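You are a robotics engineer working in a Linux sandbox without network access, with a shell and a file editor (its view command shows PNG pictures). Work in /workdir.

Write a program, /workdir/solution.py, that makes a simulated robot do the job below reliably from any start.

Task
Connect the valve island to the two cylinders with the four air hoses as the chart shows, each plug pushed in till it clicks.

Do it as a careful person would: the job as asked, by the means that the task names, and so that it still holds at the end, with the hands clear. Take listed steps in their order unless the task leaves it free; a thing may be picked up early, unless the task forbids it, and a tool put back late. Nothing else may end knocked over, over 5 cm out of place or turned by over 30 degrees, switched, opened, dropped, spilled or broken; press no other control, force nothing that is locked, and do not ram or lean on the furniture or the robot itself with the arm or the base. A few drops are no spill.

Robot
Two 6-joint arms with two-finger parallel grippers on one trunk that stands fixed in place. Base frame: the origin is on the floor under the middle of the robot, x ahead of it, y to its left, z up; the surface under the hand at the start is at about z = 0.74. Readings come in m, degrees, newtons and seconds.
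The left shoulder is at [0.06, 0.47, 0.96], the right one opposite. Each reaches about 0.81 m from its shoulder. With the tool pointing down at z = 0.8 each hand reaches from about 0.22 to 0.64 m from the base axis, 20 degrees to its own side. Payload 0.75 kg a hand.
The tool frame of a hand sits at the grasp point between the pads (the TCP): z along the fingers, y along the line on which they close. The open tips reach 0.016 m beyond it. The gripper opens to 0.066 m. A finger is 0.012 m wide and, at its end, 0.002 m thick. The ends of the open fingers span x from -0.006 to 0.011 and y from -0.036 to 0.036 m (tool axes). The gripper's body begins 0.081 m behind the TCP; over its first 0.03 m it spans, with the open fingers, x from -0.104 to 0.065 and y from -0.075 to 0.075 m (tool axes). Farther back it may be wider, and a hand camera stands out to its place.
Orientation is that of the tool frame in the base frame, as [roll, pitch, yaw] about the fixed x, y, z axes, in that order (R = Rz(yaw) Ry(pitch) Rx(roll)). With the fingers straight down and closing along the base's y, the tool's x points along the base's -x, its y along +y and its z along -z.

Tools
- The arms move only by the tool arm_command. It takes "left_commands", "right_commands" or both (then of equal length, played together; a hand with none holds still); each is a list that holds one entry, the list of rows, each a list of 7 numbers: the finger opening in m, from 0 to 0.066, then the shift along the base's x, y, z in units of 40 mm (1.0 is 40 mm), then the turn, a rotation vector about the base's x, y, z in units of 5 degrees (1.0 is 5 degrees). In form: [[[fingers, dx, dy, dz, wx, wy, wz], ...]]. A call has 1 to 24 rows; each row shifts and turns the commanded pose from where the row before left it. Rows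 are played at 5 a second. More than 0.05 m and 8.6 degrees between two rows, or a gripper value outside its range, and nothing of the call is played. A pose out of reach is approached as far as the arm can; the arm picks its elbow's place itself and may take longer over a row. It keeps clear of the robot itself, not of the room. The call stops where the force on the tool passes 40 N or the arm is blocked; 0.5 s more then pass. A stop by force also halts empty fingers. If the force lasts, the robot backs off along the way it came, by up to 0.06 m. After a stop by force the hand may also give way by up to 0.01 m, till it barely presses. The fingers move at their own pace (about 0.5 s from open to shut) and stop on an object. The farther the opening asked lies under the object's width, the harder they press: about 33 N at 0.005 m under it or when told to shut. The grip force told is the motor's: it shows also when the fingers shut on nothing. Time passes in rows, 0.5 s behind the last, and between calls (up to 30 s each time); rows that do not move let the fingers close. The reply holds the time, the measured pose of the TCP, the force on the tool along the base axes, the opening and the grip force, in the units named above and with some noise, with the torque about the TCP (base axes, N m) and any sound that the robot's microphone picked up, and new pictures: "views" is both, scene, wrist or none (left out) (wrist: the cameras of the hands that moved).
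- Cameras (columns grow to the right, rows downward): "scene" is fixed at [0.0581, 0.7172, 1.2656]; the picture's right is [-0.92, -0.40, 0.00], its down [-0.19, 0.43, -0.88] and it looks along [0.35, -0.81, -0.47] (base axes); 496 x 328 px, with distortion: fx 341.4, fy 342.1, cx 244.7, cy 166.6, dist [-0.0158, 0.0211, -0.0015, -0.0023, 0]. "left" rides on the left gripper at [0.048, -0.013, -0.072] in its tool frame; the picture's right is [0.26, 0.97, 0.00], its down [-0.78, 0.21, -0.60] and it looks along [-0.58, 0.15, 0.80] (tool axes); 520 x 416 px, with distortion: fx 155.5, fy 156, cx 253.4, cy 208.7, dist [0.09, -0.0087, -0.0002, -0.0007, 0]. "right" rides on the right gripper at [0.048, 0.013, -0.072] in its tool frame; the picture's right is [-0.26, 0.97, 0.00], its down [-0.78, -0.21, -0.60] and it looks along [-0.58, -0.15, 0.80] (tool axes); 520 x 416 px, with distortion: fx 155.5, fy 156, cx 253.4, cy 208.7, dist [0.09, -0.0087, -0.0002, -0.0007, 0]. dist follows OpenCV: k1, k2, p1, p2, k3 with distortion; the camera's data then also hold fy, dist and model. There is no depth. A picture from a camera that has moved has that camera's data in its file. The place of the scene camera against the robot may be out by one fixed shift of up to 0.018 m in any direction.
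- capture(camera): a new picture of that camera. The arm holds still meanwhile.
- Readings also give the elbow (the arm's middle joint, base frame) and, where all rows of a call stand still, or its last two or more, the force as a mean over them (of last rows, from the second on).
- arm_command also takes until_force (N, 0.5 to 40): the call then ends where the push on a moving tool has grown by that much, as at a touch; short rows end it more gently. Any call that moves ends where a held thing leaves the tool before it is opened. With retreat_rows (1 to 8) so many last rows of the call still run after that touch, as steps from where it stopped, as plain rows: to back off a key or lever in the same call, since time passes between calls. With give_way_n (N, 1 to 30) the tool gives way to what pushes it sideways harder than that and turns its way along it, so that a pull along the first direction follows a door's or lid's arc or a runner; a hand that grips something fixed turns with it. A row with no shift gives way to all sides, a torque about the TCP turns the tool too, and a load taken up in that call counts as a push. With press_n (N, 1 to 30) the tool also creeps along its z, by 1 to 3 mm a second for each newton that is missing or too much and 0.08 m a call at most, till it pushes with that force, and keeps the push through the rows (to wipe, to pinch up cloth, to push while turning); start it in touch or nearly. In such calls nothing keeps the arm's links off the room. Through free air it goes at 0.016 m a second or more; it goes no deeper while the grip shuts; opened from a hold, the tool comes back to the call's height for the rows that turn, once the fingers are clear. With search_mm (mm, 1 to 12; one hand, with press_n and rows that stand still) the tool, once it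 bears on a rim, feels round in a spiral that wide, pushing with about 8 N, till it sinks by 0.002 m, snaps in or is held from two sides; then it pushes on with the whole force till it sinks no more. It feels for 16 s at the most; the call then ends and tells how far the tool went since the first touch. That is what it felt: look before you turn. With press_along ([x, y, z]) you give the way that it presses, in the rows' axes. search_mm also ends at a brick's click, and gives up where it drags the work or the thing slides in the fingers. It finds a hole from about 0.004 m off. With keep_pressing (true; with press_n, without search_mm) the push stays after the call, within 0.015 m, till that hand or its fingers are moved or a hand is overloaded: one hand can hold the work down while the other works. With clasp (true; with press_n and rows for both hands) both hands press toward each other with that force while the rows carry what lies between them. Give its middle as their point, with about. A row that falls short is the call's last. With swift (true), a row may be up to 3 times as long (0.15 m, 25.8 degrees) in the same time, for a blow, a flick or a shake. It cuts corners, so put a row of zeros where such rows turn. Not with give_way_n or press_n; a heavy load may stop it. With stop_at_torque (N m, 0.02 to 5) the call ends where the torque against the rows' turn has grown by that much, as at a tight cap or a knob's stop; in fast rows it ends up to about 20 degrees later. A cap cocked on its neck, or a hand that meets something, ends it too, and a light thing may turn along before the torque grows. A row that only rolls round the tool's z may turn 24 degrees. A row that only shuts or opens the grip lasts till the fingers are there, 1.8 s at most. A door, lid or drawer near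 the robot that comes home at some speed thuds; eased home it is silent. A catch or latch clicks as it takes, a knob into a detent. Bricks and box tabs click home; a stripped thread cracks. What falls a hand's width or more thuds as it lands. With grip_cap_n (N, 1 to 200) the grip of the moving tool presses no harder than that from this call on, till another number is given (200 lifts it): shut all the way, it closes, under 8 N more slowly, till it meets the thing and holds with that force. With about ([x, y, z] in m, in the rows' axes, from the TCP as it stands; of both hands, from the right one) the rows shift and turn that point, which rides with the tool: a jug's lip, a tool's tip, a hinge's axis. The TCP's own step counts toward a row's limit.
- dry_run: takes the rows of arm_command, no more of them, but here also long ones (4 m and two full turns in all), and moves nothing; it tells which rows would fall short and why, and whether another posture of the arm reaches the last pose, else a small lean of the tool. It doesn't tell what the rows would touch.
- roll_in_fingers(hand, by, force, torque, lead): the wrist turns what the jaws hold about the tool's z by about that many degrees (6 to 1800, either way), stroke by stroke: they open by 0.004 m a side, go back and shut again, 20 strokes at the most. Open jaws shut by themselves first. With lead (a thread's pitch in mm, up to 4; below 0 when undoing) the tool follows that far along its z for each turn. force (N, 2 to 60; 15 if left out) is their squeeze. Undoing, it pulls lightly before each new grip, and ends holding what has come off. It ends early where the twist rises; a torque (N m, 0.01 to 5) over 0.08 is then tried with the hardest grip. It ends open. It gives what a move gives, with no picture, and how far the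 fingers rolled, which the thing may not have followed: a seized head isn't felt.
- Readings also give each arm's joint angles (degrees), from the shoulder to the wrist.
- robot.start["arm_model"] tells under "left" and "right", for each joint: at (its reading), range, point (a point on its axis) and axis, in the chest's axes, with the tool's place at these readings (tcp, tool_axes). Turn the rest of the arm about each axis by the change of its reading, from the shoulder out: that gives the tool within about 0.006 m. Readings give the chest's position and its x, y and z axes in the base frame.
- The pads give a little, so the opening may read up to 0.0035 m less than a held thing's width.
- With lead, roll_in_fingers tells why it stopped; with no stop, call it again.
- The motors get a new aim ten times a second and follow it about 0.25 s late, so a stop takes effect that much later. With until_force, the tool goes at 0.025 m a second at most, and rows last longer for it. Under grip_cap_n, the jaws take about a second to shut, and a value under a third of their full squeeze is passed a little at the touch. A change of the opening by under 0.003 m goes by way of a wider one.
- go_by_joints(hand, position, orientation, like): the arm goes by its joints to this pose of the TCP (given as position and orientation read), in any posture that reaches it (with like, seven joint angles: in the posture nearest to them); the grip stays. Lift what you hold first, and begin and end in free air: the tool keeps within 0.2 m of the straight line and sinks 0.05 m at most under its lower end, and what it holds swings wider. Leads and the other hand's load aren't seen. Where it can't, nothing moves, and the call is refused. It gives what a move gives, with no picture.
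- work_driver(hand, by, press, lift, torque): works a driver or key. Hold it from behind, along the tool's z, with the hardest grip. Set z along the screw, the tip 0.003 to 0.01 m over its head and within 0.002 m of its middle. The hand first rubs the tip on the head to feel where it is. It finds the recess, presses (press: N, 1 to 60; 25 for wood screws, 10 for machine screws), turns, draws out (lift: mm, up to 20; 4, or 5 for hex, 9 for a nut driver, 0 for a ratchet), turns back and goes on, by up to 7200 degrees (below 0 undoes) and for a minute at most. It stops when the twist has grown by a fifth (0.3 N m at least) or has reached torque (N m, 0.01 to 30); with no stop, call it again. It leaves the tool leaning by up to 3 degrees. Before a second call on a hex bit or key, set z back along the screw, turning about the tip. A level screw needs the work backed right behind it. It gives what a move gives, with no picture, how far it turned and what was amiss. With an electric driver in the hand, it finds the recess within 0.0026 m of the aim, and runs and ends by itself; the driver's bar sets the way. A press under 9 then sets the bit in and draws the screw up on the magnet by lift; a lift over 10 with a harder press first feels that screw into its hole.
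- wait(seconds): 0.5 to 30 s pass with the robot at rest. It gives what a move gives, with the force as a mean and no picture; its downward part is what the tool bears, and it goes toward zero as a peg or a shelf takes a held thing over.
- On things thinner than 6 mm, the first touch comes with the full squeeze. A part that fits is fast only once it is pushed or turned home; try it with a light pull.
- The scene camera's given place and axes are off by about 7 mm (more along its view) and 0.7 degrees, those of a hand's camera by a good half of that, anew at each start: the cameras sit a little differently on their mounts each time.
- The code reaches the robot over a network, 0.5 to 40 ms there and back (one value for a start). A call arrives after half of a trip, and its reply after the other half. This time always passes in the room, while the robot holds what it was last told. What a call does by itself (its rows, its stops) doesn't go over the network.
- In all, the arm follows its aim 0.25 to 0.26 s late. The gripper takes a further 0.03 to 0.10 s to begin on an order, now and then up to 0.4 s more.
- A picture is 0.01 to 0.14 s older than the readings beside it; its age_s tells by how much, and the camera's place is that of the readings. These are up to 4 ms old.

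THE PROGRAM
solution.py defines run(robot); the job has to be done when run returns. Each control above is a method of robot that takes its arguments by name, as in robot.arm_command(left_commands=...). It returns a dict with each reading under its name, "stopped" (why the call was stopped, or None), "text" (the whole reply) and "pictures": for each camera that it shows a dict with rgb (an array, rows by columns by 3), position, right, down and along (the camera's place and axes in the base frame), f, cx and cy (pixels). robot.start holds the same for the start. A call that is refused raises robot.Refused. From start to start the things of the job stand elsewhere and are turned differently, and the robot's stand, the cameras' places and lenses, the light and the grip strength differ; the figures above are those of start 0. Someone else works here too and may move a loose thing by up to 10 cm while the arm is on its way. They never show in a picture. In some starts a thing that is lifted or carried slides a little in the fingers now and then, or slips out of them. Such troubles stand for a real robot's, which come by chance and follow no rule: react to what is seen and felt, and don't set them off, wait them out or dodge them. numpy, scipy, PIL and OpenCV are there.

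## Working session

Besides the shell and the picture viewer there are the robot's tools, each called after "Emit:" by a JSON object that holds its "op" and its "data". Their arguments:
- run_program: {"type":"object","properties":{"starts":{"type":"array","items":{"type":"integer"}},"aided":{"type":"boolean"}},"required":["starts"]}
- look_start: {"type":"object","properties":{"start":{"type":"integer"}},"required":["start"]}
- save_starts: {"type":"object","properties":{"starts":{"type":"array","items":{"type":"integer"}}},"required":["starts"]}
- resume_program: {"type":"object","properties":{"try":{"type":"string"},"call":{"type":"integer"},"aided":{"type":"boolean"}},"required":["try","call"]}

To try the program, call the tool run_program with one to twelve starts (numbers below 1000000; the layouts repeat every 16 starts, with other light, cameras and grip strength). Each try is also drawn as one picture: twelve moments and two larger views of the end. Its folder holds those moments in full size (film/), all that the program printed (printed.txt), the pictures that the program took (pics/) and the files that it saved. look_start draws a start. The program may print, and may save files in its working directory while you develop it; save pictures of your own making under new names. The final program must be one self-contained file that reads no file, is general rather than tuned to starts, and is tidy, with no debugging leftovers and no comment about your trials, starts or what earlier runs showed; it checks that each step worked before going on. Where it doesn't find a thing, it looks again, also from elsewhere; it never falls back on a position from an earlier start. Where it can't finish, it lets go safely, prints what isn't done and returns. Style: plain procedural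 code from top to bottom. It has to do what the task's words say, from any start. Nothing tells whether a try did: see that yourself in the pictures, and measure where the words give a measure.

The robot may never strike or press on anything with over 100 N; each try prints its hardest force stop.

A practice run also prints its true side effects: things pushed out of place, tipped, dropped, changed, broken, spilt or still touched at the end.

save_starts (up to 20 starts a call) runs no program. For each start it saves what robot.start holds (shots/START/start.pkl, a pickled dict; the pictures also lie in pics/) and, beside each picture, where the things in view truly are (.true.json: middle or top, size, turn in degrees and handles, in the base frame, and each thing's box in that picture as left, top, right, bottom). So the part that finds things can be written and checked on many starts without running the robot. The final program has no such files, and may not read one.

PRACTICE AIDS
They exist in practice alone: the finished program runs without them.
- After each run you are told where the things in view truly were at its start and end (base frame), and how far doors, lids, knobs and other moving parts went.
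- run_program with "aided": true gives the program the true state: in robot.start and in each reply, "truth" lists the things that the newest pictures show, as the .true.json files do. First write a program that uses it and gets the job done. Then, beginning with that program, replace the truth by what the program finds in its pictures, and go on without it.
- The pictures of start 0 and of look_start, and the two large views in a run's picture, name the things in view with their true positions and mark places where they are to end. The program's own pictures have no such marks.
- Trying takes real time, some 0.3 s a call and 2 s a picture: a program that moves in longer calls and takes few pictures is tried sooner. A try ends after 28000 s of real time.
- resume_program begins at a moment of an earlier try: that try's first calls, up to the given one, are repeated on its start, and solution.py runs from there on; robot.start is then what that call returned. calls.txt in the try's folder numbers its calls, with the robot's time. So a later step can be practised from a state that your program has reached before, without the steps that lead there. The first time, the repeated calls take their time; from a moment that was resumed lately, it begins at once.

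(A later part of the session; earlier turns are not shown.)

```bash
cd /workdir; cat src/f_job.py
```

```text
# ---------------------------------------------------------------- finding the rig and the hoses

SURVEY_HEIGHT = 0.21
SURVEY_SPOTS = [(-0.17, 0.27), (-0.06, 0.28), (-0.09, 0.15), (-0.17, 0.15), (-0.08, 0.42), (-0.17, 0.42)]


def find_rig(cell):
    """Sets each arm's frame to the rig's, and finds where the cameras sit on the hands."""
    arms = [cell[hand] for hand in HANDS]
    views = {arm["hand"]: [picture(arm)] for arm in arms}
    marks, found = rig_marks(PORT_Y), {}
    for x, y, tilt in ((-0.17, 0.17, 30), (-0.20, 0.13, 25), (-0.15, 0.22, 30), (-0.22, 0.20, 35)):
        move([(arm, (np.array([x, arm["side"] * y, 0.19]), attitude(0, tilt * DEG))) for arm in arms], look=True)
        for arm in arms:
            views[arm["hand"]].append(picture(arm))
            arm["eye"] = locate_camera(views[arm["hand"]])
            pose, support = search_rig(look(arm), marks, pose_now(arm), 0.16)
            rings = np.nansum(support[marks[:, 9] == RING]) / 16
            say(arm["hand"], "eye", arm["eye"] / MM, "rig", pose[0] / MM, edge_share(support), rings)  #DBG
            if edge_share(support) > 0.9 and rings > 1.0:
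                found[arm["hand"]] = pose, read_pose(cell["reply"], arm["hand"])
        if len(found) == 2:
            seen, read = (found["left"][k][0] - found["right"][k][0] for k in (0, 1))
            if abs(np.linalg.norm(seen) - np.linalg.norm(read)) < 0.025:
                cell["heading"] = turn(wrap(np.arctan2(seen[1], seen[0]) - np.arctan2(read[1], read[0])) * Z)
                for arm in arms:
                    pose, reading = found[arm["hand"]]
                    arm["table fit"] = pose[0] - cell["heading"] @ reading[0], pose[1] @ reading[1].T
                return
    check(False, "the valve island was not found")


def spot(x, y):
    return {"at": np.array([x, y, HEX_FLAT])}


def apart(one, other):
    return np.linalg.norm((one["at"] - other["at"])[:2])


def coloured_ground(view, pose):
    """Points of the table, in the rig's frame, that a hose covers in this picture."""
    rows, columns = np.nonzero((view["blue"] > 0.14) | (view["yellow"] > 0.14))
    if not len(rows):
        return np.zeros((0, 3))
    lines = sight_lines(view, np.c_[columns, rows]) @ pose[1].T
    lines = lines[lines[:, 2] < -0.45]
    eye = pose[0] + pose[1] @ view["eye"]
    points = eye + lines * (0.004 - eye[2]) / lines[:, 2:]
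    return points[points[:, 0] < PLATE_FRONT]


def surroundings(end, ends, hoses):
    """Points of the plugs and hoses around a plug, without its own."""
    body = lattice(np.arange(-0.012, 0.011, 0.004), [-HEX_CORNER, 0, HEX_CORNER], [0])
    points = np.vstack([hoses] + [e["at"] + body @ turn(e["yaw"] * Z).T for e in ends if e is not end])
    return points[np.abs((points - end["at"]) @ turn(end["yaw"] * Z)[:, 1]) > 0.0085]


def room(end):
    """The free width beside a plug's axis where the fingers go, to its left and to its right."""
    along, across, _ = ((end["around"] - end["at"]) @ turn(end["yaw"] * Z)).T
    across = across[np.abs(along) < 0.007]
    return np.array([min([0.03, *(k * across)[k * across > 0]]) for k in (1, -1)])


def roomy(end):
    return room(end).min() > 0.014


def clear_berth(arm, end):
    """A free spot near a plug to lay it down on, as its x and its distance to the arm's side."""
    aside = max(arm["side"] * end["at"][1], 0.15)
    taken = end["around"][np.abs(arm["side"] * end["around"][:, 1] - aside) < 0.025, 0]
    return max(np.arange(-0.15, -0.055, 0.01),
               key=lambda x: min([0.03, *np.abs(taken - x)]) - 0.05 * abs(x - end["at"][0])), aside


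def before_port(port, distance, height=PORT_Z):
    return np.array([-distance, PORT_Y[port], height])


def plugged_in(end, eye, ports):
    """Whether what looks like a plug on the table is one that sits in a port."""
    line = unit(end["at"] - eye)
    return abs(end["yaw"]) < 50 * DEG and any(
        np.linalg.norm(np.cross(line, before_port(port, HEX_FRONT) - eye)) < 0.025 for port in ports)


def loose_ends(arm, span):
    """The plugs that lie on the table in the arm's picture."""
    view, (place, axes) = look(arm), pose_now(arm)
    ends = [end for each in COLOUR_KIND for end in find_ends(view, place, axes, each, span)]
    mark(arm, "ends", view, {"marks": np.vstack([np.zeros((0, 10))] + [e["marks"] for e in ends]), "support": np.concatenate([[]] + [e["support"] for e in ends])})  #DBG
    say("     ", arm["hand"], "sees", *ends_text(ends))  #DBG
    ends = [e for e in ends if e["quality"] > 1.7 and e["metal"] > 0.2 and e["at"][0] < -0.008
            and not plugged_in(e, place + axes @ view["eye"], arm["cell"]["filled"])]
    hoses = coloured_ground(view, (place, axes))
    for end in ends:
        end["around"] = surroundings(end, ends, hoses)
    return ends


def over_table(arm, x, aside):
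    """A pose for looking down on the arm's own side, with the picture square to the rig."""
    return np.array([x, arm["side"] * aside, SURVEY_HEIGHT]), attitude(-arm["side"] * 15 * DEG)


def survey(arm, wanted, count=1, likely=()):
    """Looks down from spot after spot till so many wanted plugs have shown clearly on the arm's side.

    Returns those and all the plugs that it saw on that side.
    """
    arm["shift"], arm["lean"] = arm["table fit"]
    arm["grip"], ends = WIDE, []
    for x, aside in np.roll([*likely, *SURVEY_SPOTS], -arm["cell"]["setbacks"], axis=0):
        move([(arm, over_table(arm, x, aside))], look=True)
        seen = [e for e in loose_ends(arm, 0.3) if arm["side"] * (e["at"][1] + 0.12 * np.sin(e["yaw"])) > 0]
        seen, ends = sorted(ends + seen, key=lambda e: -e["quality"]), []
        for end in seen:
            if all(apart(end, better) > 0.014 for better in ends):
                ends.append(end)
        clear = [e for e in ends if wanted(e) and e["quality"] > 2.1]
        if len(clear) >= count:
            return clear, ends
    return [e for e in ends if wanted(e)][:count], ends


# ---------------------------------------------------------------- picking a plug up and laying it down

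TILT = 15 * DEG         # of the fingers against a held plug, which keeps them off the port's face
CARRY_HEIGHT = 0.08
LANES = (-0.18, -0.11)  # where plugs are laid down, well away from the table's edge and the rig


def raised(pose, height):
    return pose[0] + height * Z, pose[1]


def grasp_pose(arm, end, opening, offset=0.0):
    """The pose with the finger ends on the table beside the hexagon, leaning clear of the rig and the robot."""
    from_rig = np.clip(23 * DEG - np.arctan((-end["at"][0] - 0.022) / 0.08), 0, 30 * DEG)
    for lean in np.arange(from_rig, -36 * DEG, -4 * DEG):
        for yaw in end["yaw"] - arm["side"] * np.arange(0, 60, 3) * DEG:
            axes = attitude(yaw, TILT + lean * max(np.cos(yaw), 0), -lean * np.sin(yaw))
            corners = lattice([-0.005, 0.005], [-opening / 2 - 0.001, opening / 2 + 0.001], [0]) @ axes.T
            depth = (HEX_FLAT + corners[:, 2].min()) / -axes[2, 2]
            place = (end["at"] + turn(end["yaw"] * Z) @ [-0.0025, offset, 0]
                     + axes @ [-FINGER_X, 0, depth - FINGER_END])
            if abs(joints_for(arm, (place, axes))[5]) < 163 * DEG:
                break
        if from_rig > 0 or in_reach(arm, (place - [0.004, 0, 0.008], axes)):
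            return place, axes
    check(False, "a plug lay out of reach")


def sight_end(arm, end, span, within):
    """The same plug in a new picture."""
    ends = [e for e in loose_ends(arm, span) if e["colour"] == end["colour"] and apart(e, end) < within]
    check(ends, "a plug was no longer where it had been seen")
    return min(ends, key=lambda e: apart(e, end))


def lower(arm, pose):
    """Creeps down toward the pose till the fingers are felt to stand on the table."""
    move([(arm, raised(pose, 0.017))], 0.02)
    slowed = False
    for _ in range(12):
        left = pose[0] - pose_now(arm)[0]
        step = np.clip(-0.3 * left[2], 0.003, 0.005)
        done = creep(arm, np.r_[left[:2], -step], Z)
        short = (pose[0] - pose_now(arm)[0] - left)[2] < 0.45 * step
        load = arm["cell"]["reply"][arm["hand"] + "_contact_force"][2]
        say("    lower", (pose_now(arm)[0] - pose[0]) / MM, force_text(arm))  #DBG
        if not done or short and left[2] > -0.011 and (slowed or load > 12) or left[2] > 0.008:
            return
        slowed = short


def take(arm, end):
    """Picks a plug up by its hexagon, with the camera over the hose."""
    arm["grip"] = 0.045
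    for _ in range(3):
        expected = end
        move([(arm, raised(grasp_pose(arm, end, 0.03), 0.09))], look=True)
        end = sight_end(arm, end, 0.18, 0.13)
        if apart(end, expected) < 0.02:
            break
    inner = np.clip(room(end) - 0.003, 0.011, 0.014)
    arm["grip"], offset, arm["berth"] = float(inner.sum()), (inner[0] - inner[1]) / 2, clear_berth(arm, end)
    say(arm["hand"], "take", end["colour"], end["at"] / MM, end["yaw"] / DEG, "room", room(end) / MM, "berth", *arm["berth"])  #DBG
    move([(arm, raised(grasp_pose(arm, end, arm["grip"], offset), 0.03))], 0.02, look=True)
    end = sight_end(arm, end, 0.07, 0.015)
    pose = grasp_pose(arm, end, arm["grip"], offset)
    lower(arm, pose)
    say("  down", (pose_now(arm)[0] - pose[0]) / MM, force_text(arm), "seen z %.1f" % (end["at"][2] / MM), "lean %.0f" % np.degrees(np.arcsin(pose[1][2, 1])))  #DBG
    set_grip(arm, 0.0)
    check(holding(arm), "the fingers missed the plug")
    place, axes = pose_now(arm)
    middle = axes.T @ (end["at"] - np.r_[place[:2], pose[0][2] + 0.0005]) * [1, 0, 1]
    heading = unit(axes.T @ turn(end["yaw"] * Z)[:, 0] * [1, 0, 1])
    arm["plug"] = {"colour": end["colour"], "pose": (middle, upright(heading))}
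    say("  grasped", middle / MM, "off", (place - pose[0]) / MM, grip_width(arm))  #DBG
    move([(arm, raised(pose, 0.03))], 0.012)


def upright(heading):
    """The frame of a plug between the fingers that points this way."""
    return np.c_[heading, Y, np.cross(heading, Y)]


def plug_pose(arm, tip, yaw=0.0, roll=0.0, dip=0.0):
    """The tool's pose that puts the held plug's tip at this point, with the nose down by dip."""
    middle, frame = arm["plug"]["pose"]
    axes = attitude(yaw, TILT, roll)
    for _ in range(3):
        axes = turn(np.cross(axes @ frame[:, 0], turn(yaw * Z) @ turn(dip * Y) @ X)) @ axes
    return tip - axes @ (middle + TIP * frame[:, 0]), axes


def over_berth(arm, height):
    """The pose with the held plug so high over the place where it is to lie, pointing outward."""
    x, aside = arm["berth"]
    return plug_pose(arm, np.array([x, arm["side"] * (aside + TIP), HEX_CORNER + height]), arm["side"] * 90 * DEG)


def draw_back(arm):
    """Lifts the tool over the plugs and ports around it, and away from the rig."""
    place, axes = pose_now(arm)
    move([(arm, (np.array([min(place[0], -0.07), place[1], max(place[2], CARRY_HEIGHT)]), axes))], 0.02)


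def let_go(arm):
    """Opens a little and draws the fingers off upward and back."""
    arm["plug"] = None
    set_grip(arm, max(0.026, min(arm["grip"], grip_width(arm))))
    place, axes = pose_now(arm)
    if place[2] < 0.1:
        move([(arm, (place - 0.03 * axes[:, 2], axes))], 0.01, push=0)
        move([(arm, (np.array([np.clip(place[0], -0.17, -0.08), place[1], 0.14]), axes))], push=0)


def put_down(arm):
    move([(arm, over_berth(arm, 0.03))], 0.015)
    lower(arm, over_berth(arm, 0))
    let_go(arm)


def draw_out(holder, seeker, colour):
    """Draws a hose aside by one end and lays that down; returns its other end, now near the middle.

    Of the two hoses of a colour the rear one is taken first.  When the other's turn comes,
    the first one's loose end lies more than a hose's length from the end in the hand.
    """
    filled, side = holder["cell"]["filled"], holder["side"]
    twins = sum(each == colour and valve not in filled for each, valve, _ in CHART)
    lane = LANES[sum(valve in filled and PORT_Y[valve] * side < 0 for _, valve, _ in CHART)]
    ends, others = survey(holder, lambda e: e["colour"] == colour, twins, [(-0.06, 0.28)] * (twins == 1))
    check(ends, "no " + colour + " plug was found")
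    far = max(ends, key=lambda e: (apart(e, spot(lane, side * 0.41)) < 0.04, roomy(e), -e["at"][0]))
    for end in others:
        if lane == LANES[0] and end is not far and end["at"][0] < lane - 0.01 and end["quality"] > 2.1:
            take(holder, end)
            put_down(holder)
    # Only the last hose may keep more slack; it is drawn till its other end lies free.
    least = np.clip(side * far["at"][1], 0.32, 0.41) if len(filled) == len(CHART) - 1 else 0.41
    for aside in np.arange(least, 0.48, 0.03):
        if aside > least or apart(far, spot(lane, side * aside)) > 0.04:
            if not holder["plug"]:
                take(holder, far)
            holder["berth"], far = (lane, aside), spot(lane, side * aside)
            move([(holder, over_berth(holder, 0.03))], 0.015)
        ends, _ = survey(seeker, lambda e: e["colour"] == colour and apart(e, far) < HOSE_LENGTH + 0.04,
                         1, [(lane + 0.035, HOSE_LENGTH - aside)])
        ends.sort(key=lambda e: abs(apart(e, far) - HOSE_LENGTH))
        say("  drawn", aside, *ends_text(ends), [room(e) / MM for e in ends])  #DBG
        if ends and roomy(ends[0]):
            break
    if holder["plug"]:
        put_down(holder)
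    check(ends, "the other end of a " + colour + " hose was not found")
    return ends[0]


# ---------------------------------------------------------------- plugging in

# Forces to push with, each with how far the plug may run on under it.
PUSHES = [(5, 0.002), (8, 0.002), (12, 0.002), (15, 0.003), (18, 0.004), (20, 0.005), (22, 0.006),
          (24, 0.008), (24, 0.010)]
CATCH_DEPTH = 0.0085    # where the nipple meets the catch in its port


def tip_now(arm):
    (place, axes), (middle, frame) = pose_now(arm), arm["plug"]["pose"]
    return place + axes @ (middle + TIP * frame[:, 0])


def facing(arm, tip, dip=0.0):
    """The pose with the held plug's tip at this point and facing the rig."""
    return plug_pose(arm, tip, 0, arm["roll"], dip)


def choose_roll(arm, port):
    """Leans the hand toward its own shoulder where the port lies far across."""
    for roll in np.arange(0, 36, 5) * DEG:
        arm["roll"] = -arm["side"] * roll
        if joints_for(arm, facing(arm, before_port(port, -0.013)))[2] > 50 * DEG:
            break


def measure_plug(arm):
    """Finds how the plug sits in the fingers, and checks that it can be pushed home like that."""
    view, colour, (middle, frame) = picture(arm), arm["plug"]["colour"], arm["plug"]["pose"]
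    view["eye"] = arm["eye"]
    middle, level = middle * [1, 0, 1], upright(unit(frame[:, 0] * [1, 0, 1]))
    sight = unit((middle - view["eye"]) * [1, 0, 1])
    fits = []
    for away, along, pitch, roll in lattice([0, -0.002, 0.003, 0.006], [0, -0.004, 0.004],
                                            np.array([0, -7, 7, -14, 14]) * DEG, [0, 30 * DEG]):
        guess = middle + away * sight + along * level[:, 0], level @ turn(pitch * Y) @ turn(roll * X)
        fit = fit_plug(view, colour, guess, guess, [0.004, 0.0003, 0.001, 0.1, 0.12, 0.015], (4, 3, 2, 1.5, 1.5))
        change = abs((fit["pose"][0] - middle) @ level[:, 2]) / MM + abs(fit["pose"][1][:, 0] @ level[:, 2]) / DEG
        fits.append((fit["boot"] + fit["metal"] + 0.1 * fit["tip"] - 0.01 * change, fit))
    arm["plug"] = plug = max(fits, key=lambda f: f[0])[1]
    middle, frame = plug["pose"]
    mark(arm, "held", view, plug)  #DBG
    say(arm["hand"], "held", held_text(arm), "reach", free_depth(arm) / MM)  #DBG
    check(plug["boot"] > 0.45 and plug["metal"] > 0.35 and np.arcsin(frame[2, 0]) < 30 * DEG
          and free_depth(arm) > CATCH_DEPTH + 0.002 and middle[0] > -0.008 and middle[2] < 0.014,
          "the plug sat badly in the fingers")


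def free_depth(arm):
    """How deep the held plug can go before the fingers meet the port's face."""
    middle, frame = arm["plug"]["pose"]
    return TIP - ((FINGER_FRONT - middle) @ frame[:, 0]).max()


def sight_rig(arm, port, first=False):
    """Corrects the arm's pose from its picture of the rig; tells whether the port showed in it."""
    view, prior, (middle, frame) = look(arm), pose_now(arm), arm["plug"]["pose"]
    hide(view, np.array([middle + (x * X + radius * HEXAGON) @ frame.T for x, radius in
                         ((-TIP, HEX_FLAT), (HEX_FRONT, HEX_CORNER), (HEX_FRONT, 0.003), (TIP, 0.002))]))
    centre, ring = port_centre(port), ring_marks(port, 16)
    top = segment((0, centre[1] - 0.016, BLOCK_TOP), (0, centre[1] + 0.016, BLOCK_TOP), 16, Z, DARK)
    marks = np.vstack([rig_marks([name for name in PORT_Y if name not in arm["cell"]["filled"]]), top, ring, ring])
    if first:
        fits = [refine_in_rig(view, marks, prior, prior, [0.01] * 3 + [0.04] * 3, (5, 3, 2, 1.5)),
                search_rig(view, marks, prior, 0.02)]
    else:
        # A pitch about the port with a shift along the line of sight looks nearly the same.
        fits = []
        for pitch in (0, -3, 3):
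            swing = turn(pitch * DEG * Y)
            place, axes = centre + swing @ (prior[0] - centre), swing @ prior[1]
            guess = place + 0.002 * pitch * unit(centre - place - axes @ view["eye"]), axes
            fits.append(refine_in_rig(view, marks, guess, guess, [0.004] * 3 + [0.015] * 3, (5, 3, 2, 1.5)))
    pose, support = max(fits, key=lambda f: np.nansum(f[1]) - 0.5 * abs(turn_between(prior[1], f[0][1])[1]) / DEG)
    shown = edge_share(support) > 0.5 and np.nansum(support[-len(ring):]) > 0.3 * len(ring)
    say("  rig", (pose[0] - prior[0]) / MM, turn_between(prior[1], pose[1]) / DEG, "edge", edge_share(support), "ring", np.nansum(support[-16:]) / 16, "all", [int(np.nansum(f[1])) for f in fits])  #DBG
    mark(arm, "rig", view, {"marks": seen_from(marks, *pose), "support": support, "fit": pose, "port": port, "filled": list(arm["cell"]["filled"])})  #DBG
    if first or shown:
        set_pose_now(arm, pose)
    return shown


def creep_to(arm, tip, look=False):
    creep(arm, tip - tip_now(arm), X, look)
    say("    creep", (tip_now(arm) - tip) / MM)  #DBG


def line_up(arm, port, mouth):
    """Brings the plug's tip to the port's mouth, looking again as it comes closer."""
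    for aside in (0, 0.01, -0.01):
        move([(arm, facing(arm, before_port(port, 0.035, 0.095) + aside * Y))], 0.02, look=True)
        sight_rig(arm, port, first=True)
        move([(arm, facing(arm, mouth - 0.024 * X + 0.002 * Z))], 0.02, look=True)
        if not sight_rig(arm, port):
            continue
        move([(arm, facing(arm, mouth - 0.016 * X))], 0.005)
        joints = joints_now(arm)
        creep_to(arm, mouth - 0.012 * X)
        creep_to(arm, mouth - 0.008 * X, look=True)
        if sight_rig(arm, port):
            say("  seen", (tip_now(arm) - before_port(port, 0)) / MM, true_tip(arm, port))  #DBG
            creep_to(arm, mouth - 0.005 * X)
            learn_sag(arm, joints)
            for depth in (-0.0025, 0, 0.0025):
                creep_to(arm, mouth + depth * X)
            return
    check(False, "the port " + port + " was not made out")


def push(arm, mouth, pushes, deepest=0.03):
    """Pushes harder and harder till the plug snaps in; returns how deep its tip seems to be."""
    cell = arm["cell"]
    for force, run_on in pushes:
        depth = (tip_now(arm) - mouth)[0]
        if cell["snapped"] or cell["reply"]["stopped"] or depth > deepest:
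            break
        move([(arm, facing(arm, mouth + (depth + run_on) * X))], 0.004, push=force)
        say("   push", force, (tip_now(arm) - mouth) / MM, force_text(arm), grip_width(arm), cell["snapped"])  #DBG
    return (tip_now(arm) - mouth)[0]


def grip_boot(arm, mouth, gap):
    """Grips a plug that sticks in its port anew by the boot, where the fingers bear on the hexagon's shoulder."""
    set_grip(arm, 0.026)
    heading = np.array([-np.cos(TILT), 0, np.sin(TILT)])
    bearing = np.array([FINGER_X - 0.007, 0, FINGER_END - 0.010])
    arm["plug"]["pose"] = bearing + (gap - HEX_REAR) * heading, upright(heading)
    move([(arm, facing(arm, mouth + (CATCH_DEPTH - 0.010) * X))], 0.005, push=0)
    move([(arm, facing(arm, mouth + (CATCH_DEPTH - 0.004) * X))], 0.005, push=0)
    creep_to(arm, mouth + CATCH_DEPTH * X, look=True)  #DBG
    creep_to(arm, mouth + CATCH_DEPTH * X)
    set_grip(arm, 0.0)
    say("  boot", (tip_now(arm) - mouth) / MM, grip_width(arm))  #DBG


def push_home(arm, mouth):
    """Pushes a plug that has begun to go in past the catch, by the boot if it slides in the fingers."""
    in_bore = push(arm, mouth, PUSHES[2:3]) > 0.006
    push(arm, mouth, PUSHES[3:], min(0.013, free_depth(arm) - 0.001))
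    for gap in (0.002, 0.005, 0.002):
        if in_bore and not arm["cell"]["snapped"]:
            grip_boot(arm, mouth, gap)
            push(arm, mouth, PUSHES[2:])


def plug_in(arm, port):
    """Puts the held plug into its port, trying a little to each side where it meets the rim."""
    cell, error = arm["cell"], np.zeros(3)
    draw_back(arm)
    choose_roll(arm, port)
    for dy, dz in ((0, -0.3), (0, 0.5), (0, -1.5), (1.3, -0.3), (-1.3, -0.3), (0, 1.7)):
        move([(arm, facing(arm, before_port(port, 0.075, 0.07), 20 * DEG))], 0.02, look=True)
        measure_plug(arm)
        mouth, cell["snapped"] = before_port(port, 0) + error + np.array([0, dy, dz]) * MM, False
        say(" try", port, dy, dz, "error", error / MM, "roll", arm["roll"] / DEG)  #DBG
        line_up(arm, port, mouth)
        touch = (tip_now(arm) - mouth)[0]
        depth = push(arm, mouth, PUSHES[:2])
        if depth > min(0.003, touch + 0.0015):
            push_home(arm, mouth)
        else:
            # The camera misjudges along its line of sight, and the place of the face tells by how much.
            place, axes = pose_now(arm)
            sight = tip_now(arm) - place - axes @ arm["eye"]
            error = np.clip(mouth[0] + depth + 0.0008, -0.005, 0.005) * sight / sight[0]
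        play([(arm, resting_aim(arm))], 0.006, free=False)
        if cell["snapped"]:
            cell["filled"].append(port)
            say("RESULT", port)  #DBG
            let_go(arm)
            return
        move([(arm, facing(arm, mouth - 0.015 * X))], 0.005, push=0)
    check(False, "the plug did not go into " + port)


# ---------------------------------------------------------------- the job

SETBACKS = 24           # in all, before the program gives up


def stand_clear(cell):
    """Lays down whatever is held and lifts both hands away from the work."""
    for arm in (cell[hand] for hand in HANDS):
        try:
            if arm["plug"] and holding(arm):
                draw_back(arm)
                move([(arm, over_berth(arm, 0.06))], 0.02)
                put_down(arm)
        except (RuntimeError, cell["robot"].Refused) as trouble:
            print("While laying a plug down:", trouble)
        let_go(arm)


def connect(cell, colour, port):
    """Finds the plug for a port, picks it up and plugs it in."""
    arm, other = (cell[hand] for hand in (HANDS if PORT_Y[port] > 0 else HANDS[::-1]))
    if abs(PORT_Y[port]) < 0.1:
        end = draw_out(other, arm, colour)
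    else:
        ends, _ = survey(arm, lambda e: e["colour"] == colour, 1, [(-0.14, 0.38)])
        check(ends, "the " + colour + " plug for " + port + " was not found")
        end = ends[0]
    take(arm, end)
    plug_in(arm, port)
    move([(arm, over_table(arm, -0.12, 0.28))])
    snapshot(cell, port)  #DBG


def run(robot):
    cell = new_cell(robot)
    steps = [(colour, valve) for colour, valve, _ in CHART]
    steps += sorted(((colour, port) for colour, _, port in CHART), key=lambda step: abs(PORT_Y[step[1]]))
    for _ in range(SETBACKS):
        try:
            if "table fit" not in cell["left"]:
                find_rig(cell)
            for colour, port in steps:
                if port not in cell["filled"]:
                    connect(cell, colour, port)
                    cell["setbacks"] = 0
            break
        except (RuntimeError, robot.Refused) as trouble:
            say("FAILED", trouble)  #DBG
            print("Setback:", trouble)
            cell["setbacks"] += 1
            stand_clear(cell)
            snapshot(cell, "fail")  #DBG
    missing = [port for port in PORT_Y if port not in cell["filled"]]
    print("Not connected: " + ", ".join(missing) if missing else "All eight plugs have clicked in.")
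```

```bash
cd /workdir; cat src/b_pic.py src/c_see.py
```

```text
# ---------------------------------------------------------------- pictures

def make_view(reply, hand):
    """A hand's picture with its grey and colour maps and the poses that belong to it."""
    picture = reply["pictures"][hand]
    tcp, tool = read_pose(reply, hand)
    u, _, vt = np.linalg.svd(np.array([picture[k] for k in ("right", "down", "along")]).T)
    rgb = np.asarray(picture["rgb"], np.float32)
    mat = rgb[:150].reshape(-1, 3)
    mat = mat[(mat.min(1) > 0.7 * mat.max(1)) & (mat.min(1) > 40) & (mat.max(1) < 250)]
    if len(mat) > 500:
        cast = np.median(mat / mat.mean(1, keepdims=True), axis=0)
        rgb = rgb / cast.astype(np.float32)
    red, green, blue = cv2.split(rgb)
    total = cv2.GaussianBlur(red + green + blue, (0, 0), 1.0) + 30
    return {"hand": hand, "lens": picture, "tcp": tcp, "tool": tool,
            "opening": reply[hand + "_grip_width"],
            "eye": tool.T @ (np.array(picture["position"]) - tcp), "axes": tool.T @ u @ vt,
            "clear": np.pad(np.ones(np.subtract(red.shape, 8), np.uint8), 4),
            "grey": (red + green + blue) / 3, "hue": (blue - red) / 2,
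            "blue": (blue - red) / total, "yellow": (0.5 * (red + green) - blue) / total}


def project(view, points):
    """Pixels of points given in the tool's frame."""
    lens = view["lens"]
    local = (points - view["eye"]) @ view["axes"]
    depth = np.maximum(local[..., 2], 1e-3)
    x, y = np.clip(local[..., 0] / depth, -2, 2), np.clip(local[..., 1] / depth, -2, 2)
    k1, k2, p1, p2, k3 = lens["dist"]
    r2 = x * x + y * y
    gain = 1 + r2 * (k1 + r2 * (k2 + r2 * k3))
    u = x * gain + 2 * p1 * x * y + p2 * (r2 + 2 * x * x)
    v = y * gain + p1 * (r2 + 2 * y * y) + 2 * p2 * x * y
    return np.stack([lens["f"] * u + lens["cx"], lens["fy"] * v + lens["cy"]], -1)


def sight_lines(view, pixels):
    """Directions of pixels in the tool's frame."""
    lens = view["lens"]
    matrix = np.array([[lens["f"], 0, lens["cx"]], [0, lens["fy"], lens["cy"]], [0, 0, 1.0]])
    flat = cv2.undistortPointsIter(np.asarray(pixels, float).reshape(-1, 1, 2), matrix,
                                   np.array(lens["dist"], float), None, None, (3, 40, 1e-8))
    flat = flat.reshape(-1, 2)
    return unit(np.c_[flat, np.ones(len(flat))]) @ view["axes"].T


def sample(image, pixels):
    return map_coordinates(image, [pixels[..., 1], pixels[..., 0]], order=1, mode="nearest")


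def in_sight(view, pixels):
    """Whether these pixels lie in the picture, with nothing known to be in front of them."""
    rows, columns = view["clear"].shape
    u, v = np.moveaxis(np.clip(np.rint(pixels), 0, [columns - 1, rows - 1]).astype(int), -1, 0)
    return view["clear"][v, u] > 0


# ---------------------------------------------------------------- fitting outlines

def segment(start, end, count, outward, kind):
    """Marks along an edge, as rows of point, tangent, outward direction and kind."""
    start, end = np.array(start, float), np.array(end, float)
    points = start + (np.arange(count)[:, None] + 0.5) / count * (end - start)
    return np.c_[points, np.tile(np.r_[unit(end - start), outward, kind], (count, 1))]


# Kinds of mark: darker inside, any step in grey, the end of a colour, a blue line.
DARK, STEP, BLUE, YELLOW, RING = range(5)


def responses(view, marks, reach):
    """How well the picture shows each mark at half-pixel offsets along its normal."""
    points, kinds = marks[:, :3], marks[:, 9]
    pixels = project(view, points)
    tangent = unit(project(view, points + 1e-4 * marks[:, 3:6]) - pixels)
    normal = tangent[:, ::-1] * [1, -1]
    outward = project(view, points + 1e-4 * marks[:, 6:9]) - pixels
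    normal *= np.where((normal * outward).sum(1) < 0, -1, 1)[:, None]
    offsets = np.arange(-reach - 2, reach + 2.01, 0.5)
    grid = (pixels[:, None, None] + offsets[:, None, None] * normal[:, None, None]
            + np.array([-1.0, 0, 1])[:, None] * tangent[:, None, None])
    score = np.zeros((len(marks), len(offsets) - 8))
    for kind in np.unique(kinds):
        mine = kinds == kind
        grey = sample(view["grey"], grid[mine]).mean(2)
        scale = 0.15 * grey.mean(1, keepdims=True) + 6
        step = (grey[:, 6:-2] - grey[:, 2:-6]) / scale
        if kind in (DARK, STEP):
            score[mine] = step if kind == DARK else np.abs(step)
            continue
        colour = sample(view["yellow" if kind == YELLOW else "blue"], grid[mine]).mean(2)
        if kind == RING:
            score[mine] = (colour[:, 4:-4] - 0.5 * (colour[:, :-8] + colour[:, 8:])) / 0.04
        else:
            hue = sample(view["hue"], grid[mine]).mean(2)
            score[mine] = (np.clip((colour[:, :-8] - colour[:, 8:]) / 0.10, 0, 1)
                           * 1.5 * np.hypot(step, (hue[:, 6:-2] - hue[:, 2:-6]) / scale))
    return pixels, normal, offsets[4:-4], score


def match(view, marks, reach):
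    """The nearest clear edge of each mark: its pixel, its normal and how far to trust it."""
    pixels, normal, offsets, score = responses(view, marks, reach)
    inner = score[:, 1:-1]
    peaks = np.where((inner >= score[:, :-2]) & (inner >= score[:, 2:]), inner, 0)
    best = np.argmax(np.sqrt(np.maximum(peaks, 0)) / (1 + (offsets[1:-1] / reach) ** 2), axis=1)
    rows = np.arange(len(marks))
    low, top, high = (score[rows, best + k] for k in range(3))
    shift = offsets[best + 1] + 0.25 * np.clip((high - low) / np.maximum(2 * top - low - high, 1e-6), -1, 1)
    trust = np.clip((peaks[rows, best] - 0.25) / 0.75, 0, 1) * in_sight(view, pixels)
    return pixels + shift[:, None] * normal, normal, trust


def fit_outline(view, outline, values, prior, spread, reaches):
    """Moves the values till outline(values), marks in the tool's frame, lies on the picture.

    Returns the values and, for each mark, how well the picture bears it out (0 to 1,
    or nan where it cannot be seen).
    """
    values = np.array(values, float)
    for reach in reaches:
        marks = outline(values)
        found, normal, trust = match(view, marks, reach)
        seen = in_sight(view, project(view, marks[:, :3]))

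        def misses(trial):
            return ((project(view, outline(trial)[:, :3]) - found) * normal).sum(1)

        miss = misses(values)
        slopes = np.array([(misses(values + 1e-3 * d) - miss) / 1e-3 for d in np.diag(spread)]).T
        step = np.zeros(len(values))
        for scale in (0.5 * reach, 0.3 * reach, 0.2 * reach + 0.2, 0.2 * reach + 0.2):
            weight = trust / (1 + ((miss + slopes @ step) / scale) ** 2) ** 2 / (2 * scale ** 2)
            step = -np.linalg.solve(slopes.T @ (weight[:, None] * slopes) + np.eye(len(values)),
                                    slopes.T @ (weight * miss) + (values - prior) / spread)
        values += step * spread
    support = trust * np.exp(-0.5 * (misses(values) / 0.8) ** 2)
    return values, np.where(seen, support, np.nan)


def contrast(view, marks, moved, gap):
    """Mean contrast across the marks for each set of their moved points."""
    _, normal, _, _ = responses(view, marks, 1)
    pixels = project(view, moved)
    inside = sample(view["grey"], pixels - gap * normal)
    outside = sample(view["grey"], pixels + gap * normal)
    return (np.clip((outside - inside) / (outside + inside + 10), -0.3, 0.3)
            * in_sight(view, pixels)).mean(-1)


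def lattice(*axes):
    return np.stack(np.meshgrid(*axes, indexing="ij"), -1).reshape(-1, len(axes))


# ---------------------------------------------------------------- the fingers

FINGER_X = 0.0025       # middle of a finger along the tool's x
FINGER_END = 0.016      # its end along the tool's z
# Sections of a finger: height above its end, front, rear, inner and outer face.
FINGER_SECTIONS = MM * np.array([(0, -5, 5, 0, 1), (39, -12.3, 12.3, 0, 18), (56, -23, 18, 5.5, 21),
                                 (67.5, -28.5, 28, 7, 22.5), (95, -22, 12.5, 10, 25.5)])
# The ends of a finger's front edge, as far up as it can meet the face of a port.
FINGER_FRONT = np.array([[FINGER_X - 0.005, 0, FINGER_END], [FINGER_X - 0.0224, 0, FINGER_END - 0.05]])


def finger_marks(opening):
    marks, run = [], 0.028
    for side in (1, -1):
        front = np.array([FINGER_X - 0.005, side * opening / 2, FINGER_END])
        rear = front + 0.010 * X
        outer = rear + side * 0.0008 * Y
        marks += [segment(front, rear, 8, Z, DARK)[1:-1],
                  segment(front, front + run * np.array([-0.204, 0, -1]), 16, -X, DARK)[1:],
                  segment(outer, outer + run * np.array([0.204, side * 0.424, -1]), 16,
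                          X + 0.3 * side * Y, DARK)[1:]]
    return np.vstack(marks)


def locate_camera(views):
    """Where the camera truly sits on its hand, from the open fingers in several pictures."""
    view = dict(views[0], grey=np.mean([v["grey"] for v in views], axis=0))
    marks = finger_marks(view["opening"])
    shifts = lattice(*[np.arange(-20, 21, 2) * MM] * 3)
    shift = shifts[contrast(view, marks, marks[:, :3] - shifts[:, None], 2).argmax()]
    shift, _ = fit_outline(view, lambda s: placed(marks, -s, np.eye(3)), shift, np.zeros(3),
                           np.full(3, 6 * MM), (4, 2, 1.5))
    return view["eye"] + shift


def hide(view, sections):
    """Strikes a solid off the picture; it is given as a chain of convex sections in the tool's frame."""
    pixels = (project(view, sections) * 16).astype(np.int32)
    for pair in zip(pixels, pixels[1:]):
        cv2.fillConvexPoly(view["clear"], cv2.convexHull(np.vstack(pair)), 0, cv2.LINE_8, 4)


def hide_fingers(view):
    steps = np.arange(0, len(FINGER_SECTIONS) - 0.99, 0.5)
    sections = np.array([np.interp(steps, np.arange(len(column)), column) for column in FINGER_SECTIONS.T]).T
    for side in (1, -1):
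        hide(view, np.array([lattice(FINGER_X + np.linspace(front, rear, 3),
                                     side * (view["opening"] / 2 + np.linspace(inner, outer, 3)),
                                     [FINGER_END - up]) for up, front, rear, inner, outer in sections]))
    view["clear"] = cv2.erode(view["clear"], np.ones((3, 3), np.uint8))


# ---------------------------------------------------------------- the rig

PLATE_FRONT, PLATE_BACK, PLATE_END, PLATE_TOP = -0.004, 0.108, 0.469, 0.010
BLOCK_TOP = 0.080
RING_X, RING_RADIUS = -0.0015, 0.00725


def port_centre(name):
    return np.array([RING_X, PORT_Y[name], PORT_Z])


def ring_marks(name, count):
    angle = np.arange(count) * 2 * np.pi / count
    outward = np.c_[np.zeros(count), np.cos(angle), np.sin(angle)]
    return np.c_[port_centre(name) + RING_RADIUS * outward, np.cross(X, outward), outward,
                 np.full(count, RING)]


def block_marks():
    marks = []
    blocks = [(0.0, 0.095)] + [(y, 0.0198) for y in PORT_Y.values() if abs(y) > 0.1]
    for y, half in blocks:
        count = int(half / 0.005)
        marks += [segment((0, y - half, PLATE_TOP), (0, y + half, PLATE_TOP), count, Z, DARK),
                  segment((0, y - half, BLOCK_TOP), (0, y + half, BLOCK_TOP), count, Z, STEP)]
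        marks += [segment((0, y + k * half, PLATE_TOP), (0, y + k * half, BLOCK_TOP), 6, k * Y, STEP)
                  for k in (1, -1)]
    for k in (1, -1):
        corner = (PLATE_BACK, k * PLATE_END, PLATE_TOP)
        marks += [segment((PLATE_FRONT, k * PLATE_END, PLATE_TOP), corner, 8, k * Y, DARK),
                  segment((PLATE_BACK, k * 0.41, PLATE_TOP), corner, 4, X + Z, DARK)]
    return np.vstack(marks)


EDGE_MARKS = segment((PLATE_FRONT, -PLATE_END, 0), (PLATE_FRONT, PLATE_END, 0), 120, -X - Z, DARK)


def rig_marks(ports):
    return np.vstack([EDGE_MARKS, block_marks()] + [ring_marks(name, 16) for name in ports])


def edge_share(support):
    """How much of the plate's front edge, as far as it is in sight, was found."""
    edge = support[:len(EDGE_MARKS)]
    return np.nansum(edge) / max(np.isfinite(edge).sum(), 10)


def seen_from(marks, place, axes):
    """Marks of the rig's frame in the frame of a tool that stands at place with these axes."""
    return np.c_[(marks[:, :3] - place) @ axes, marks[:, 3:6] @ axes, marks[:, 6:9] @ axes, marks[:, 9]]


def refine_in_rig(view, marks, start, prior, spread, reaches):
    """The tool's place and axes in the rig's frame, and the support of each mark."""
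    values = np.r_[start[0], turn_between(prior[1], start[1])]
    values, support = fit_outline(
        view, lambda v: seen_from(marks, v[:3], turn(v[3:]) @ prior[1]), values,
        np.r_[prior[0], 0, 0, 0], np.array(spread), reaches)
    return (values[:3], turn(values[3:]) @ prior[1]), support


def search_rig(view, marks, prior, slack):
    """Finds the plate's front edge, then the rings above it; slack is how far off the prior may be."""
    place, axes = prior
    trials = lattice(np.arange(-1, 1.001, 0.02) * (0.7 * slack + 0.15 * np.hypot(place[0], place[2])),
                     np.arange(-15, 15.1, 1.0) * DEG)
    turns = Rotation.from_rotvec(trials[:, 1:] * Z).as_matrix() @ axes
    moved = (EDGE_MARKS[::2, :3] - place - trials[:, :1, None] * X) @ turns
    _, normal, _, _ = responses(view, seen_from(EDGE_MARKS[::2], place, axes), 1)
    pixels = project(view, moved)
    inside, outside = (sample(view["grey"], pixels + k * normal) for k in (-2, 2))
    far = np.minimum(outside, sample(view["grey"], pixels + 7 * normal))
    seen = in_sight(view, pixels)
    best = (np.clip((far - inside) / (far + inside + 10), -0.1, 0.45) * seen).sum(1).argmax()
    start = (place + trials[best, 0] * X, turns[best])
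    start, _ = refine_in_rig(view, EDGE_MARKS, start, start, [0.01, 1e-4, 1e-4, 1e-3, 1e-3, 0.05], (4, 2))

    # Each lean of the hand puts that edge elsewhere on the table; the rings tell which is right.
    eye = view["eye"]
    ends = unit(seen_from(segment((PLATE_FRONT, start[0][1] - 0.1, 0), (PLATE_FRONT, start[0][1] + 0.1, 0), 2, Z, DARK), *start)[:, :3] - eye)
    blue = cv2.GaussianBlur(view["blue"], (0, 0), 1.5)
    rings = np.array([ring_marks(name, 6)[:, :3] for name in PORT_Y])
    centres = rings.mean(1, keepdims=True)
    spots = np.concatenate([rings, centres + 2.2 * (rings - centres)], axis=1)
    slides = np.arange(-slack, slack, 0.002)
    found = []
    for lean in lattice(np.arange(-9, 9.1, 1.5) * DEG, np.arange(-9, 9.1, 1.5) * DEG, [0]):
        tool = turn(lean) @ start[1]
        lines, origin = ends @ tool.T, tool @ eye + place[2] * Z
        near, far = origin - lines * (origin[2] / lines[:, 2:])
        square = turn(np.arctan2(far[0] - near[0], far[1] - near[1]) * Z)
        at = np.array([PLATE_FRONT - (square @ near)[0], place[1], place[2]])
        moved = (spots - at - slides[:, None, None, None] * Y) @ (square @ tool)
        pixels = project(view, moved)
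        colour = sample(blue, pixels)
        score = np.clip(np.minimum(colour[..., :6].mean(-1), 2 * colour[..., :6].min(-1) - colour[..., 6:].min(-1))
                        - colour[..., 6:].mean(-1), 0, 0.05)
        score = (np.sqrt(score) * in_sight(view, pixels[..., 0, :])).sum(1)
        found.append((score.max(), at + slides[score.argmax()] * Y, square @ tool))
    found.sort(key=lambda f: -f[0])
    spread = [slack / 2 + 0.002] * 2 + [0.003] + [0.07] * 3
    fits = [refine_in_rig(view, marks, f[1:], prior, spread, (5, 3, 2, 1.5)) for f in found[:4]]
    return max(fits, key=lambda f: np.nansum(f[1]))
```

```bash
cd /workdir; cat src/d_plug.py; cat dev/dbg.py dev/build.sh dev/ed.py dev/br.sh
```

```text
# ---------------------------------------------------------------- plugs
# A plug's own frame: the origin in its middle, x toward the nipple, a flat of the hexagon up.

TIP, HEX_FRONT, HEX_REAR, HEX_CORNER, HEX_FLAT = 0.024, 0.010, -0.012, 0.009, 0.0078
BOOT = [(-0.024, 0), (-0.024, 0.0045), (-0.020, 0.0066), (HEX_REAR, 0.0066), (HEX_REAR, 0)]
NIPPLE = [(HEX_FRONT, 0), (HEX_FRONT, 0.003), (0.0225, 0.003), (TIP, 0.002), (TIP, 0)]
HEXAGON = np.array([turn(k * 60 * DEG * X) @ Y for k in range(7)])
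COLOUR_KIND = {"blue": BLUE, "yellow": YELLOW}


def turned_outline(profile, eye, kind):
    """Silhouette marks of a convex turned shape; the profile lists (x, radius) back to front."""
    profile = np.array(profile)
    runs = np.diff(profile, axis=0)
    slopes = np.arctan2(-runs[:, 1], runs[:, 0])
    across = np.hypot(eye[1], eye[2])
    spots = []
    for corner, run, slope in zip(profile, runs, slopes):
        count = int(run[0] / 0.002)
        for x, radius in corner + (np.arange(count)[:, None] + 0.5) / max(count, 1) * run:
            height = (radius - np.tan(slope) * (eye[0] - x)) / across
            if abs(height) < 1:
                spots += [(x, radius, slope, k * np.arccos(height)) for k in (1, -1)]
    for (x, radius), low, high in zip(profile[1:-1], slopes[:-1], slopes[1:]):
        for angle in (np.arange(24) + 0.5) * np.pi / 12:
            slope = np.arctan((radius - across * np.cos(angle)) / (eye[0] - x))
            if low <= slope <= high:
                spots.append((x, radius, slope, angle))
    x, radius, slope, angle = np.array(spots).T[:, :, None]
    up = unit(eye * [0, 1, 1])
    radial = np.cos(angle) * up + np.sin(angle) * np.cross(X, up)
    points, outward = x * X + radius * radial, np.sin(slope) * X + np.cos(slope) * radial
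    return np.c_[points, unit(np.cross(outward, eye - points)), outward, np.full(len(points), kind)]


def off_axis(marks, eye, x):
    """How far from the plug's axis the sight line to each mark passes the plane at x."""
    share = (x - marks[:, :1]) / (eye[0] - marks[:, :1])
    crossing = marks[:, :3] + share * (eye - marks[:, :3])
    return np.where(share[:, 0] >= 0, np.hypot(crossing[:, 1], crossing[:, 2]), np.inf)


def plug_marks(colour, eye):
    """The edges of a plug that show from the eye, both in the plug's frame."""
    boot, nipple = turned_outline(BOOT, eye, COLOUR_KIND[colour]), turned_outline(NIPPLE, eye, STEP)
    beside_hose = np.abs(boot[:, :3] @ unit(np.cross(X, eye))) > 0.004
    before_hexagon = (eye[0] < HEX_REAR) | (off_axis(boot, eye, HEX_REAR) > HEX_CORNER)
    marks = [boot[(beside_hose | (boot[:, 0] == HEX_REAR)) & before_hexagon],
             nipple[off_axis(nipple, eye, HEX_FRONT) > HEX_CORNER]]
    corners = HEX_CORNER * HEXAGON
    normals = unit(corners[:-1] + corners[1:])
    facing = normals @ eye > HEX_FLAT + 0.12 * np.linalg.norm(eye)
    for i in range(6):
        if facing[i] or facing[i - 1]:
            marks.append(segment(corners[i] + HEX_REAR * X, corners[i] + HEX_FRONT * X, 8,
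                                 unit(corners[i]), STEP))
        if facing[i]:
            marks.append(segment(corners[i] + HEX_FRONT * X, corners[i + 1] + HEX_FRONT * X, 5,
                                 X + normals[i], STEP))
    return np.vstack(marks)


def placed(marks, place, axes):
    return np.c_[marks[:, :3] @ axes.T + place, marks[:, 3:6] @ axes.T, marks[:, 6:9] @ axes.T, marks[:, 9]]


def fit_plug(view, colour, start, prior, spread, reaches):
    """Fits a plug in the tool's frame; spread is along and about the prior's axes."""
    def pose(v):
        return prior[0] + prior[1] @ v[:3], prior[1] @ turn(v[3:])

    values = np.r_[(start[0] - prior[0]) @ prior[1], turn_between(np.eye(3), prior[1].T @ start[1])]
    for part in (reaches[:-2], reaches[-2:]):
        place, axes = pose(values)
        marks = plug_marks(colour, (view["eye"] - place) @ axes)
        values, support = fit_outline(view, lambda v: placed(marks, *pose(v)), values, np.zeros(6),
                                      np.array(spread), part)
    metal = marks[:, 9] == STEP
    support = np.nan_to_num(support)
    return {"colour": colour, "pose": pose(values), "boot": support[~metal].mean(), "metal": support[metal].mean(),
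            "tip": support[marks[:, 0] > 0.02].sum() / 8, "marks": placed(marks, *pose(values)), "support": support}


# Spots around the middle of a boot, in mm along and across: boot, hose, hexagon, bare mat.
END_SPOTS = np.array([(2, 0), (1, 4.5), (1, -4.5), (-2, 4.5), (-2, -4.5), (-4, 0), (-12, 0), (-20, 0),
                      (8, 0), (12, 0), (16, 0), (22, 0), (9, 5), (9, -5),
                      (0, 12), (0, -12), (-14, 8), (-14, -8)]) * MM


def distinct(ends):
    """Of sightings that share a boot, only the best; the best come first."""
    kept = []
    for end in sorted(ends, key=lambda e: -e["quality"]):
        boot = end["at"][:2] - 0.016 * turn(end["yaw"] * Z)[:2, 0]
        if all(np.linalg.norm(boot - other) > 0.013 for _, other in kept):
            kept.append((end, boot))
    return [end for end, _ in kept]


def find_ends(view, place, axes, colour, span):
    """Loose plugs in a picture taken with the tool at this place and these axes in the rig's frame."""
    cell = 1.5 * MM
    steps = np.arange(-span, span, cell)
    ground = (lattice(steps, steps, [HEX_FLAT]) + place * [1, 1, 0]).reshape(len(steps), -1, 3)
    local = (ground - place) @ axes
    pixels = project(view, local)
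    seen = (in_sight(view, pixels) & (unit(local - view["eye"]) @ axes[2] < -0.45)).astype(np.float32)
    paints = {each: np.clip((sample(view[each], pixels) - 0.05) / 0.17, 0, 1) * seen for each in COLOUR_KIND}
    paint = paints[colour]
    spots = np.argwhere(cv2.blur(paint, (5, 5)) > 0.55)
    if not len(spots):
        return []
    yaws = np.arange(36) * 10 * DEG
    cos, sin = np.cos(yaws)[:, None], np.sin(yaws)[:, None]
    along, across = END_SPOTS.T / cell
    where = spots[:, None, None, ::-1] + np.stack([sin * along + cos * across, cos * along - sin * across], -1)
    tint, bare = sample(paint, where), sample(np.maximum(*paints.values()), where[..., 8:14, :])
    score = (0.25 * (tint[..., :6].mean(-1) + tint[..., :6].min(-1) + tint[..., 6:8].mean(-1) + tint[..., 6:8].max(-1))
             - bare.mean(-1) - 0.5 * np.minimum(tint[..., 14::2].mean(-1), tint[..., 15::2].mean(-1))
             - 3 * (1 - sample(seen, where).mean(-1)))
    ends = []
    while score.max() > 0.6:
        i, k = np.unravel_index(score.argmax(), score.shape)
        shape = score[i, k]
        score[np.outer(np.linalg.norm(spots - spots[i], axis=1) * cell < 0.010, np.cos(yaws - yaws[k]) > 0.5)] = 0
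        boot, close = ground[tuple(spots[i])], place[2] < 0.06
        sight = boot - place - axes @ view["eye"]
        fits = []
        for turned, lift in lattice(np.array([0, -10, 10, -20, 20]) * DEG, [0, -0.005, 0.005, 0.01] if close else [0]):
            lying = turn((yaws[k] + turned) * Z)
            guess = (boot + lift * sight / sight[2] + 0.016 * lying[:, 0] - place) @ axes, axes.T @ lying
            spread = [0.005, 0.005, 0.006 if close else 0.001, 0.02, 0.02, 0.2]
            fits.append(fit_plug(view, colour, guess, guess, spread, (4, 3, 2, 1.5)))
        end = max(fits, key=lambda f: f["boot"] + f["metal"])
        heading = axes @ end["pose"][1][:, 0]
        end.update(at=place + axes @ end["pose"][0], yaw=np.arctan2(heading[1], heading[0]),
                   quality=shape + end["boot"] + end["metal"])
        ends.append(end)
    return distinct(ends)


# ---- development only
import pickle, time, traceback
np.set_printoptions(precision=1, suppress=True, linewidth=220)
LOG, LINES, LIMIT, SETBACKS = [], [], 760, 7
def record(cell, shot=False):
    r = cell["reply"]
    if not shot and len(LOG) > LIMIT: raise KeyError("call limit")
    LOG.append(dict(r, shot=shot, tag="", aims={h: cell[h]["aim"] for h in HANDS}, sag={h: cell[h]["sag"].copy() for h in HANDS}, marks=[]))
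def say(*a):
    LINES.append("[%d] " % len(LOG) + " ".join("%.3g" % x if isinstance(x, float) else str(x) for x in a))
def mark(arm, tag, view, what):
    LOG[-1]["marks"].append(dict(what, tag=tag, hand=arm["hand"], eye=view["eye"], now=pose_now(arm), plug=arm["plug"]))
def snapshot(cell, name):
    r = cell["robot"].capture(camera="scene")
    cv2.imwrite("s_%03d_%s.png" % (len(LOG), name.replace(" ", "")), np.asarray(r["pictures"]["scene"]["rgb"])[:, :, ::-1])
    open("trace.txt", "w").write("\n".join(LINES) + "\n")
def true_tip(arm, port):
    r = arm["cell"]["reply"]
    if arm["hand"] not in (r.get("pictures") or {}) or "truth" not in r: return ""
    p = read_pose(r, arm["hand"])[0]
    ps = [t for t in r["truth"] if t["name"] == "hose plug"]
    if not ps: return ""
    t = min(ps, key=lambda t: np.linalg.norm(t["centre"] - p))
    y, e = np.radians(t["yaw"]), np.radians(t["tilt"] - 90)
    tip = np.array(t["centre"]) + 0.024 * np.array([-np.sin(y) * np.cos(e), np.cos(y) * np.cos(e), np.sin(e)])
    return "TRUE %s yaw %d pitch %d" % ((tip - [0, PORT_Y[port], 0.788]) / MM, t["yaw"] + 90, t["tilt"] - 90)
def held_text(arm):
    p = arm["plug"]; m, f = p["pose"]
    return "%s tilt %.1f yaw %.1f roll %.0f boot %.2f metal %.2f tip %.2f w %.1f" % (m / MM, np.degrees(np.arcsin(f[2, 0])), np.degrees(np.arcsin(f[1, 0])), np.degrees(np.arctan2(-f[1, 2], f[1, 1])), p["boot"], p["metal"], p["tip"], grip_width(arm) / MM)
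def ends_text(ends):
    return ["%s(%d %d %.1f y%d q%.1f m%.1f)" % (e["colour"][0], *(e["at"] / MM), e["yaw"] / DEG, e["quality"], e["metal"]) for e in ends]
def force_text(arm):
    return "F" + str(np.array(arm["cell"]["reply"][arm["hand"] + "_contact_force"]).round().astype(int))
_run = run
def run(robot):
    t = time.time()
    try:
        _run(robot)
    except Exception:
        LINES.append(traceback.format_exc()); print(LINES[-1][-600:])
    finally:
        open("trace.txt", "w").write("\n".join(LINES) + "\n")
        pickle.dump([dict(robot.start, tag="start", marks=[])] + LOG, open("log.pkl", "wb"))
        print("calls", len(LOG), "real %d s" % (time.time() - t))
#!/bin/bash
# build.sh [final]
cd /workdir
if [ "$1" = final ]; then cat src/[a-z]_*.py | grep -v '#DBG$' > solution.py; else cat src/[a-z]_*.py dev/dbg.py > solution.py; fi
python -m py_compile solution.py && wc -l solution.py
def sub(path, old, new):
    s=open(path).read(); assert s.count(old)==1, (path, old[:60], s.count(old)); open(path,'w').write(s.replace(old,new))
def between(path, a, b, new):
    s=open(path).read(); i=s.index(a); j=s.index(b,i) if b else len(s); open(path,'w').write(s[:i]+new+s[j:])
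A,B,C,D,E,F=['/workdir/src/'+n+'.py' for n in 'a_base b_pic c_see d_plug e_arm f_job'.split()]
#!/bin/bash
# br.sh run start lo hi [skip]: brief trace
cd /workdir; python dev/tr.py $1 $2 $3 $4 "${5:-rig [,sees,lower,creep,grasped,try}" | awk '/ push /{printf "%s", " |" $3 ":" $4; if ($NF=="True") printf " SNAP"; next} {printf "\n%s", $0}' | sed 's/ berth.*//; s/room \[30. 30.\]//; s/\[array.*30., 30.\])\]//' | cut -c1-200; echo
```

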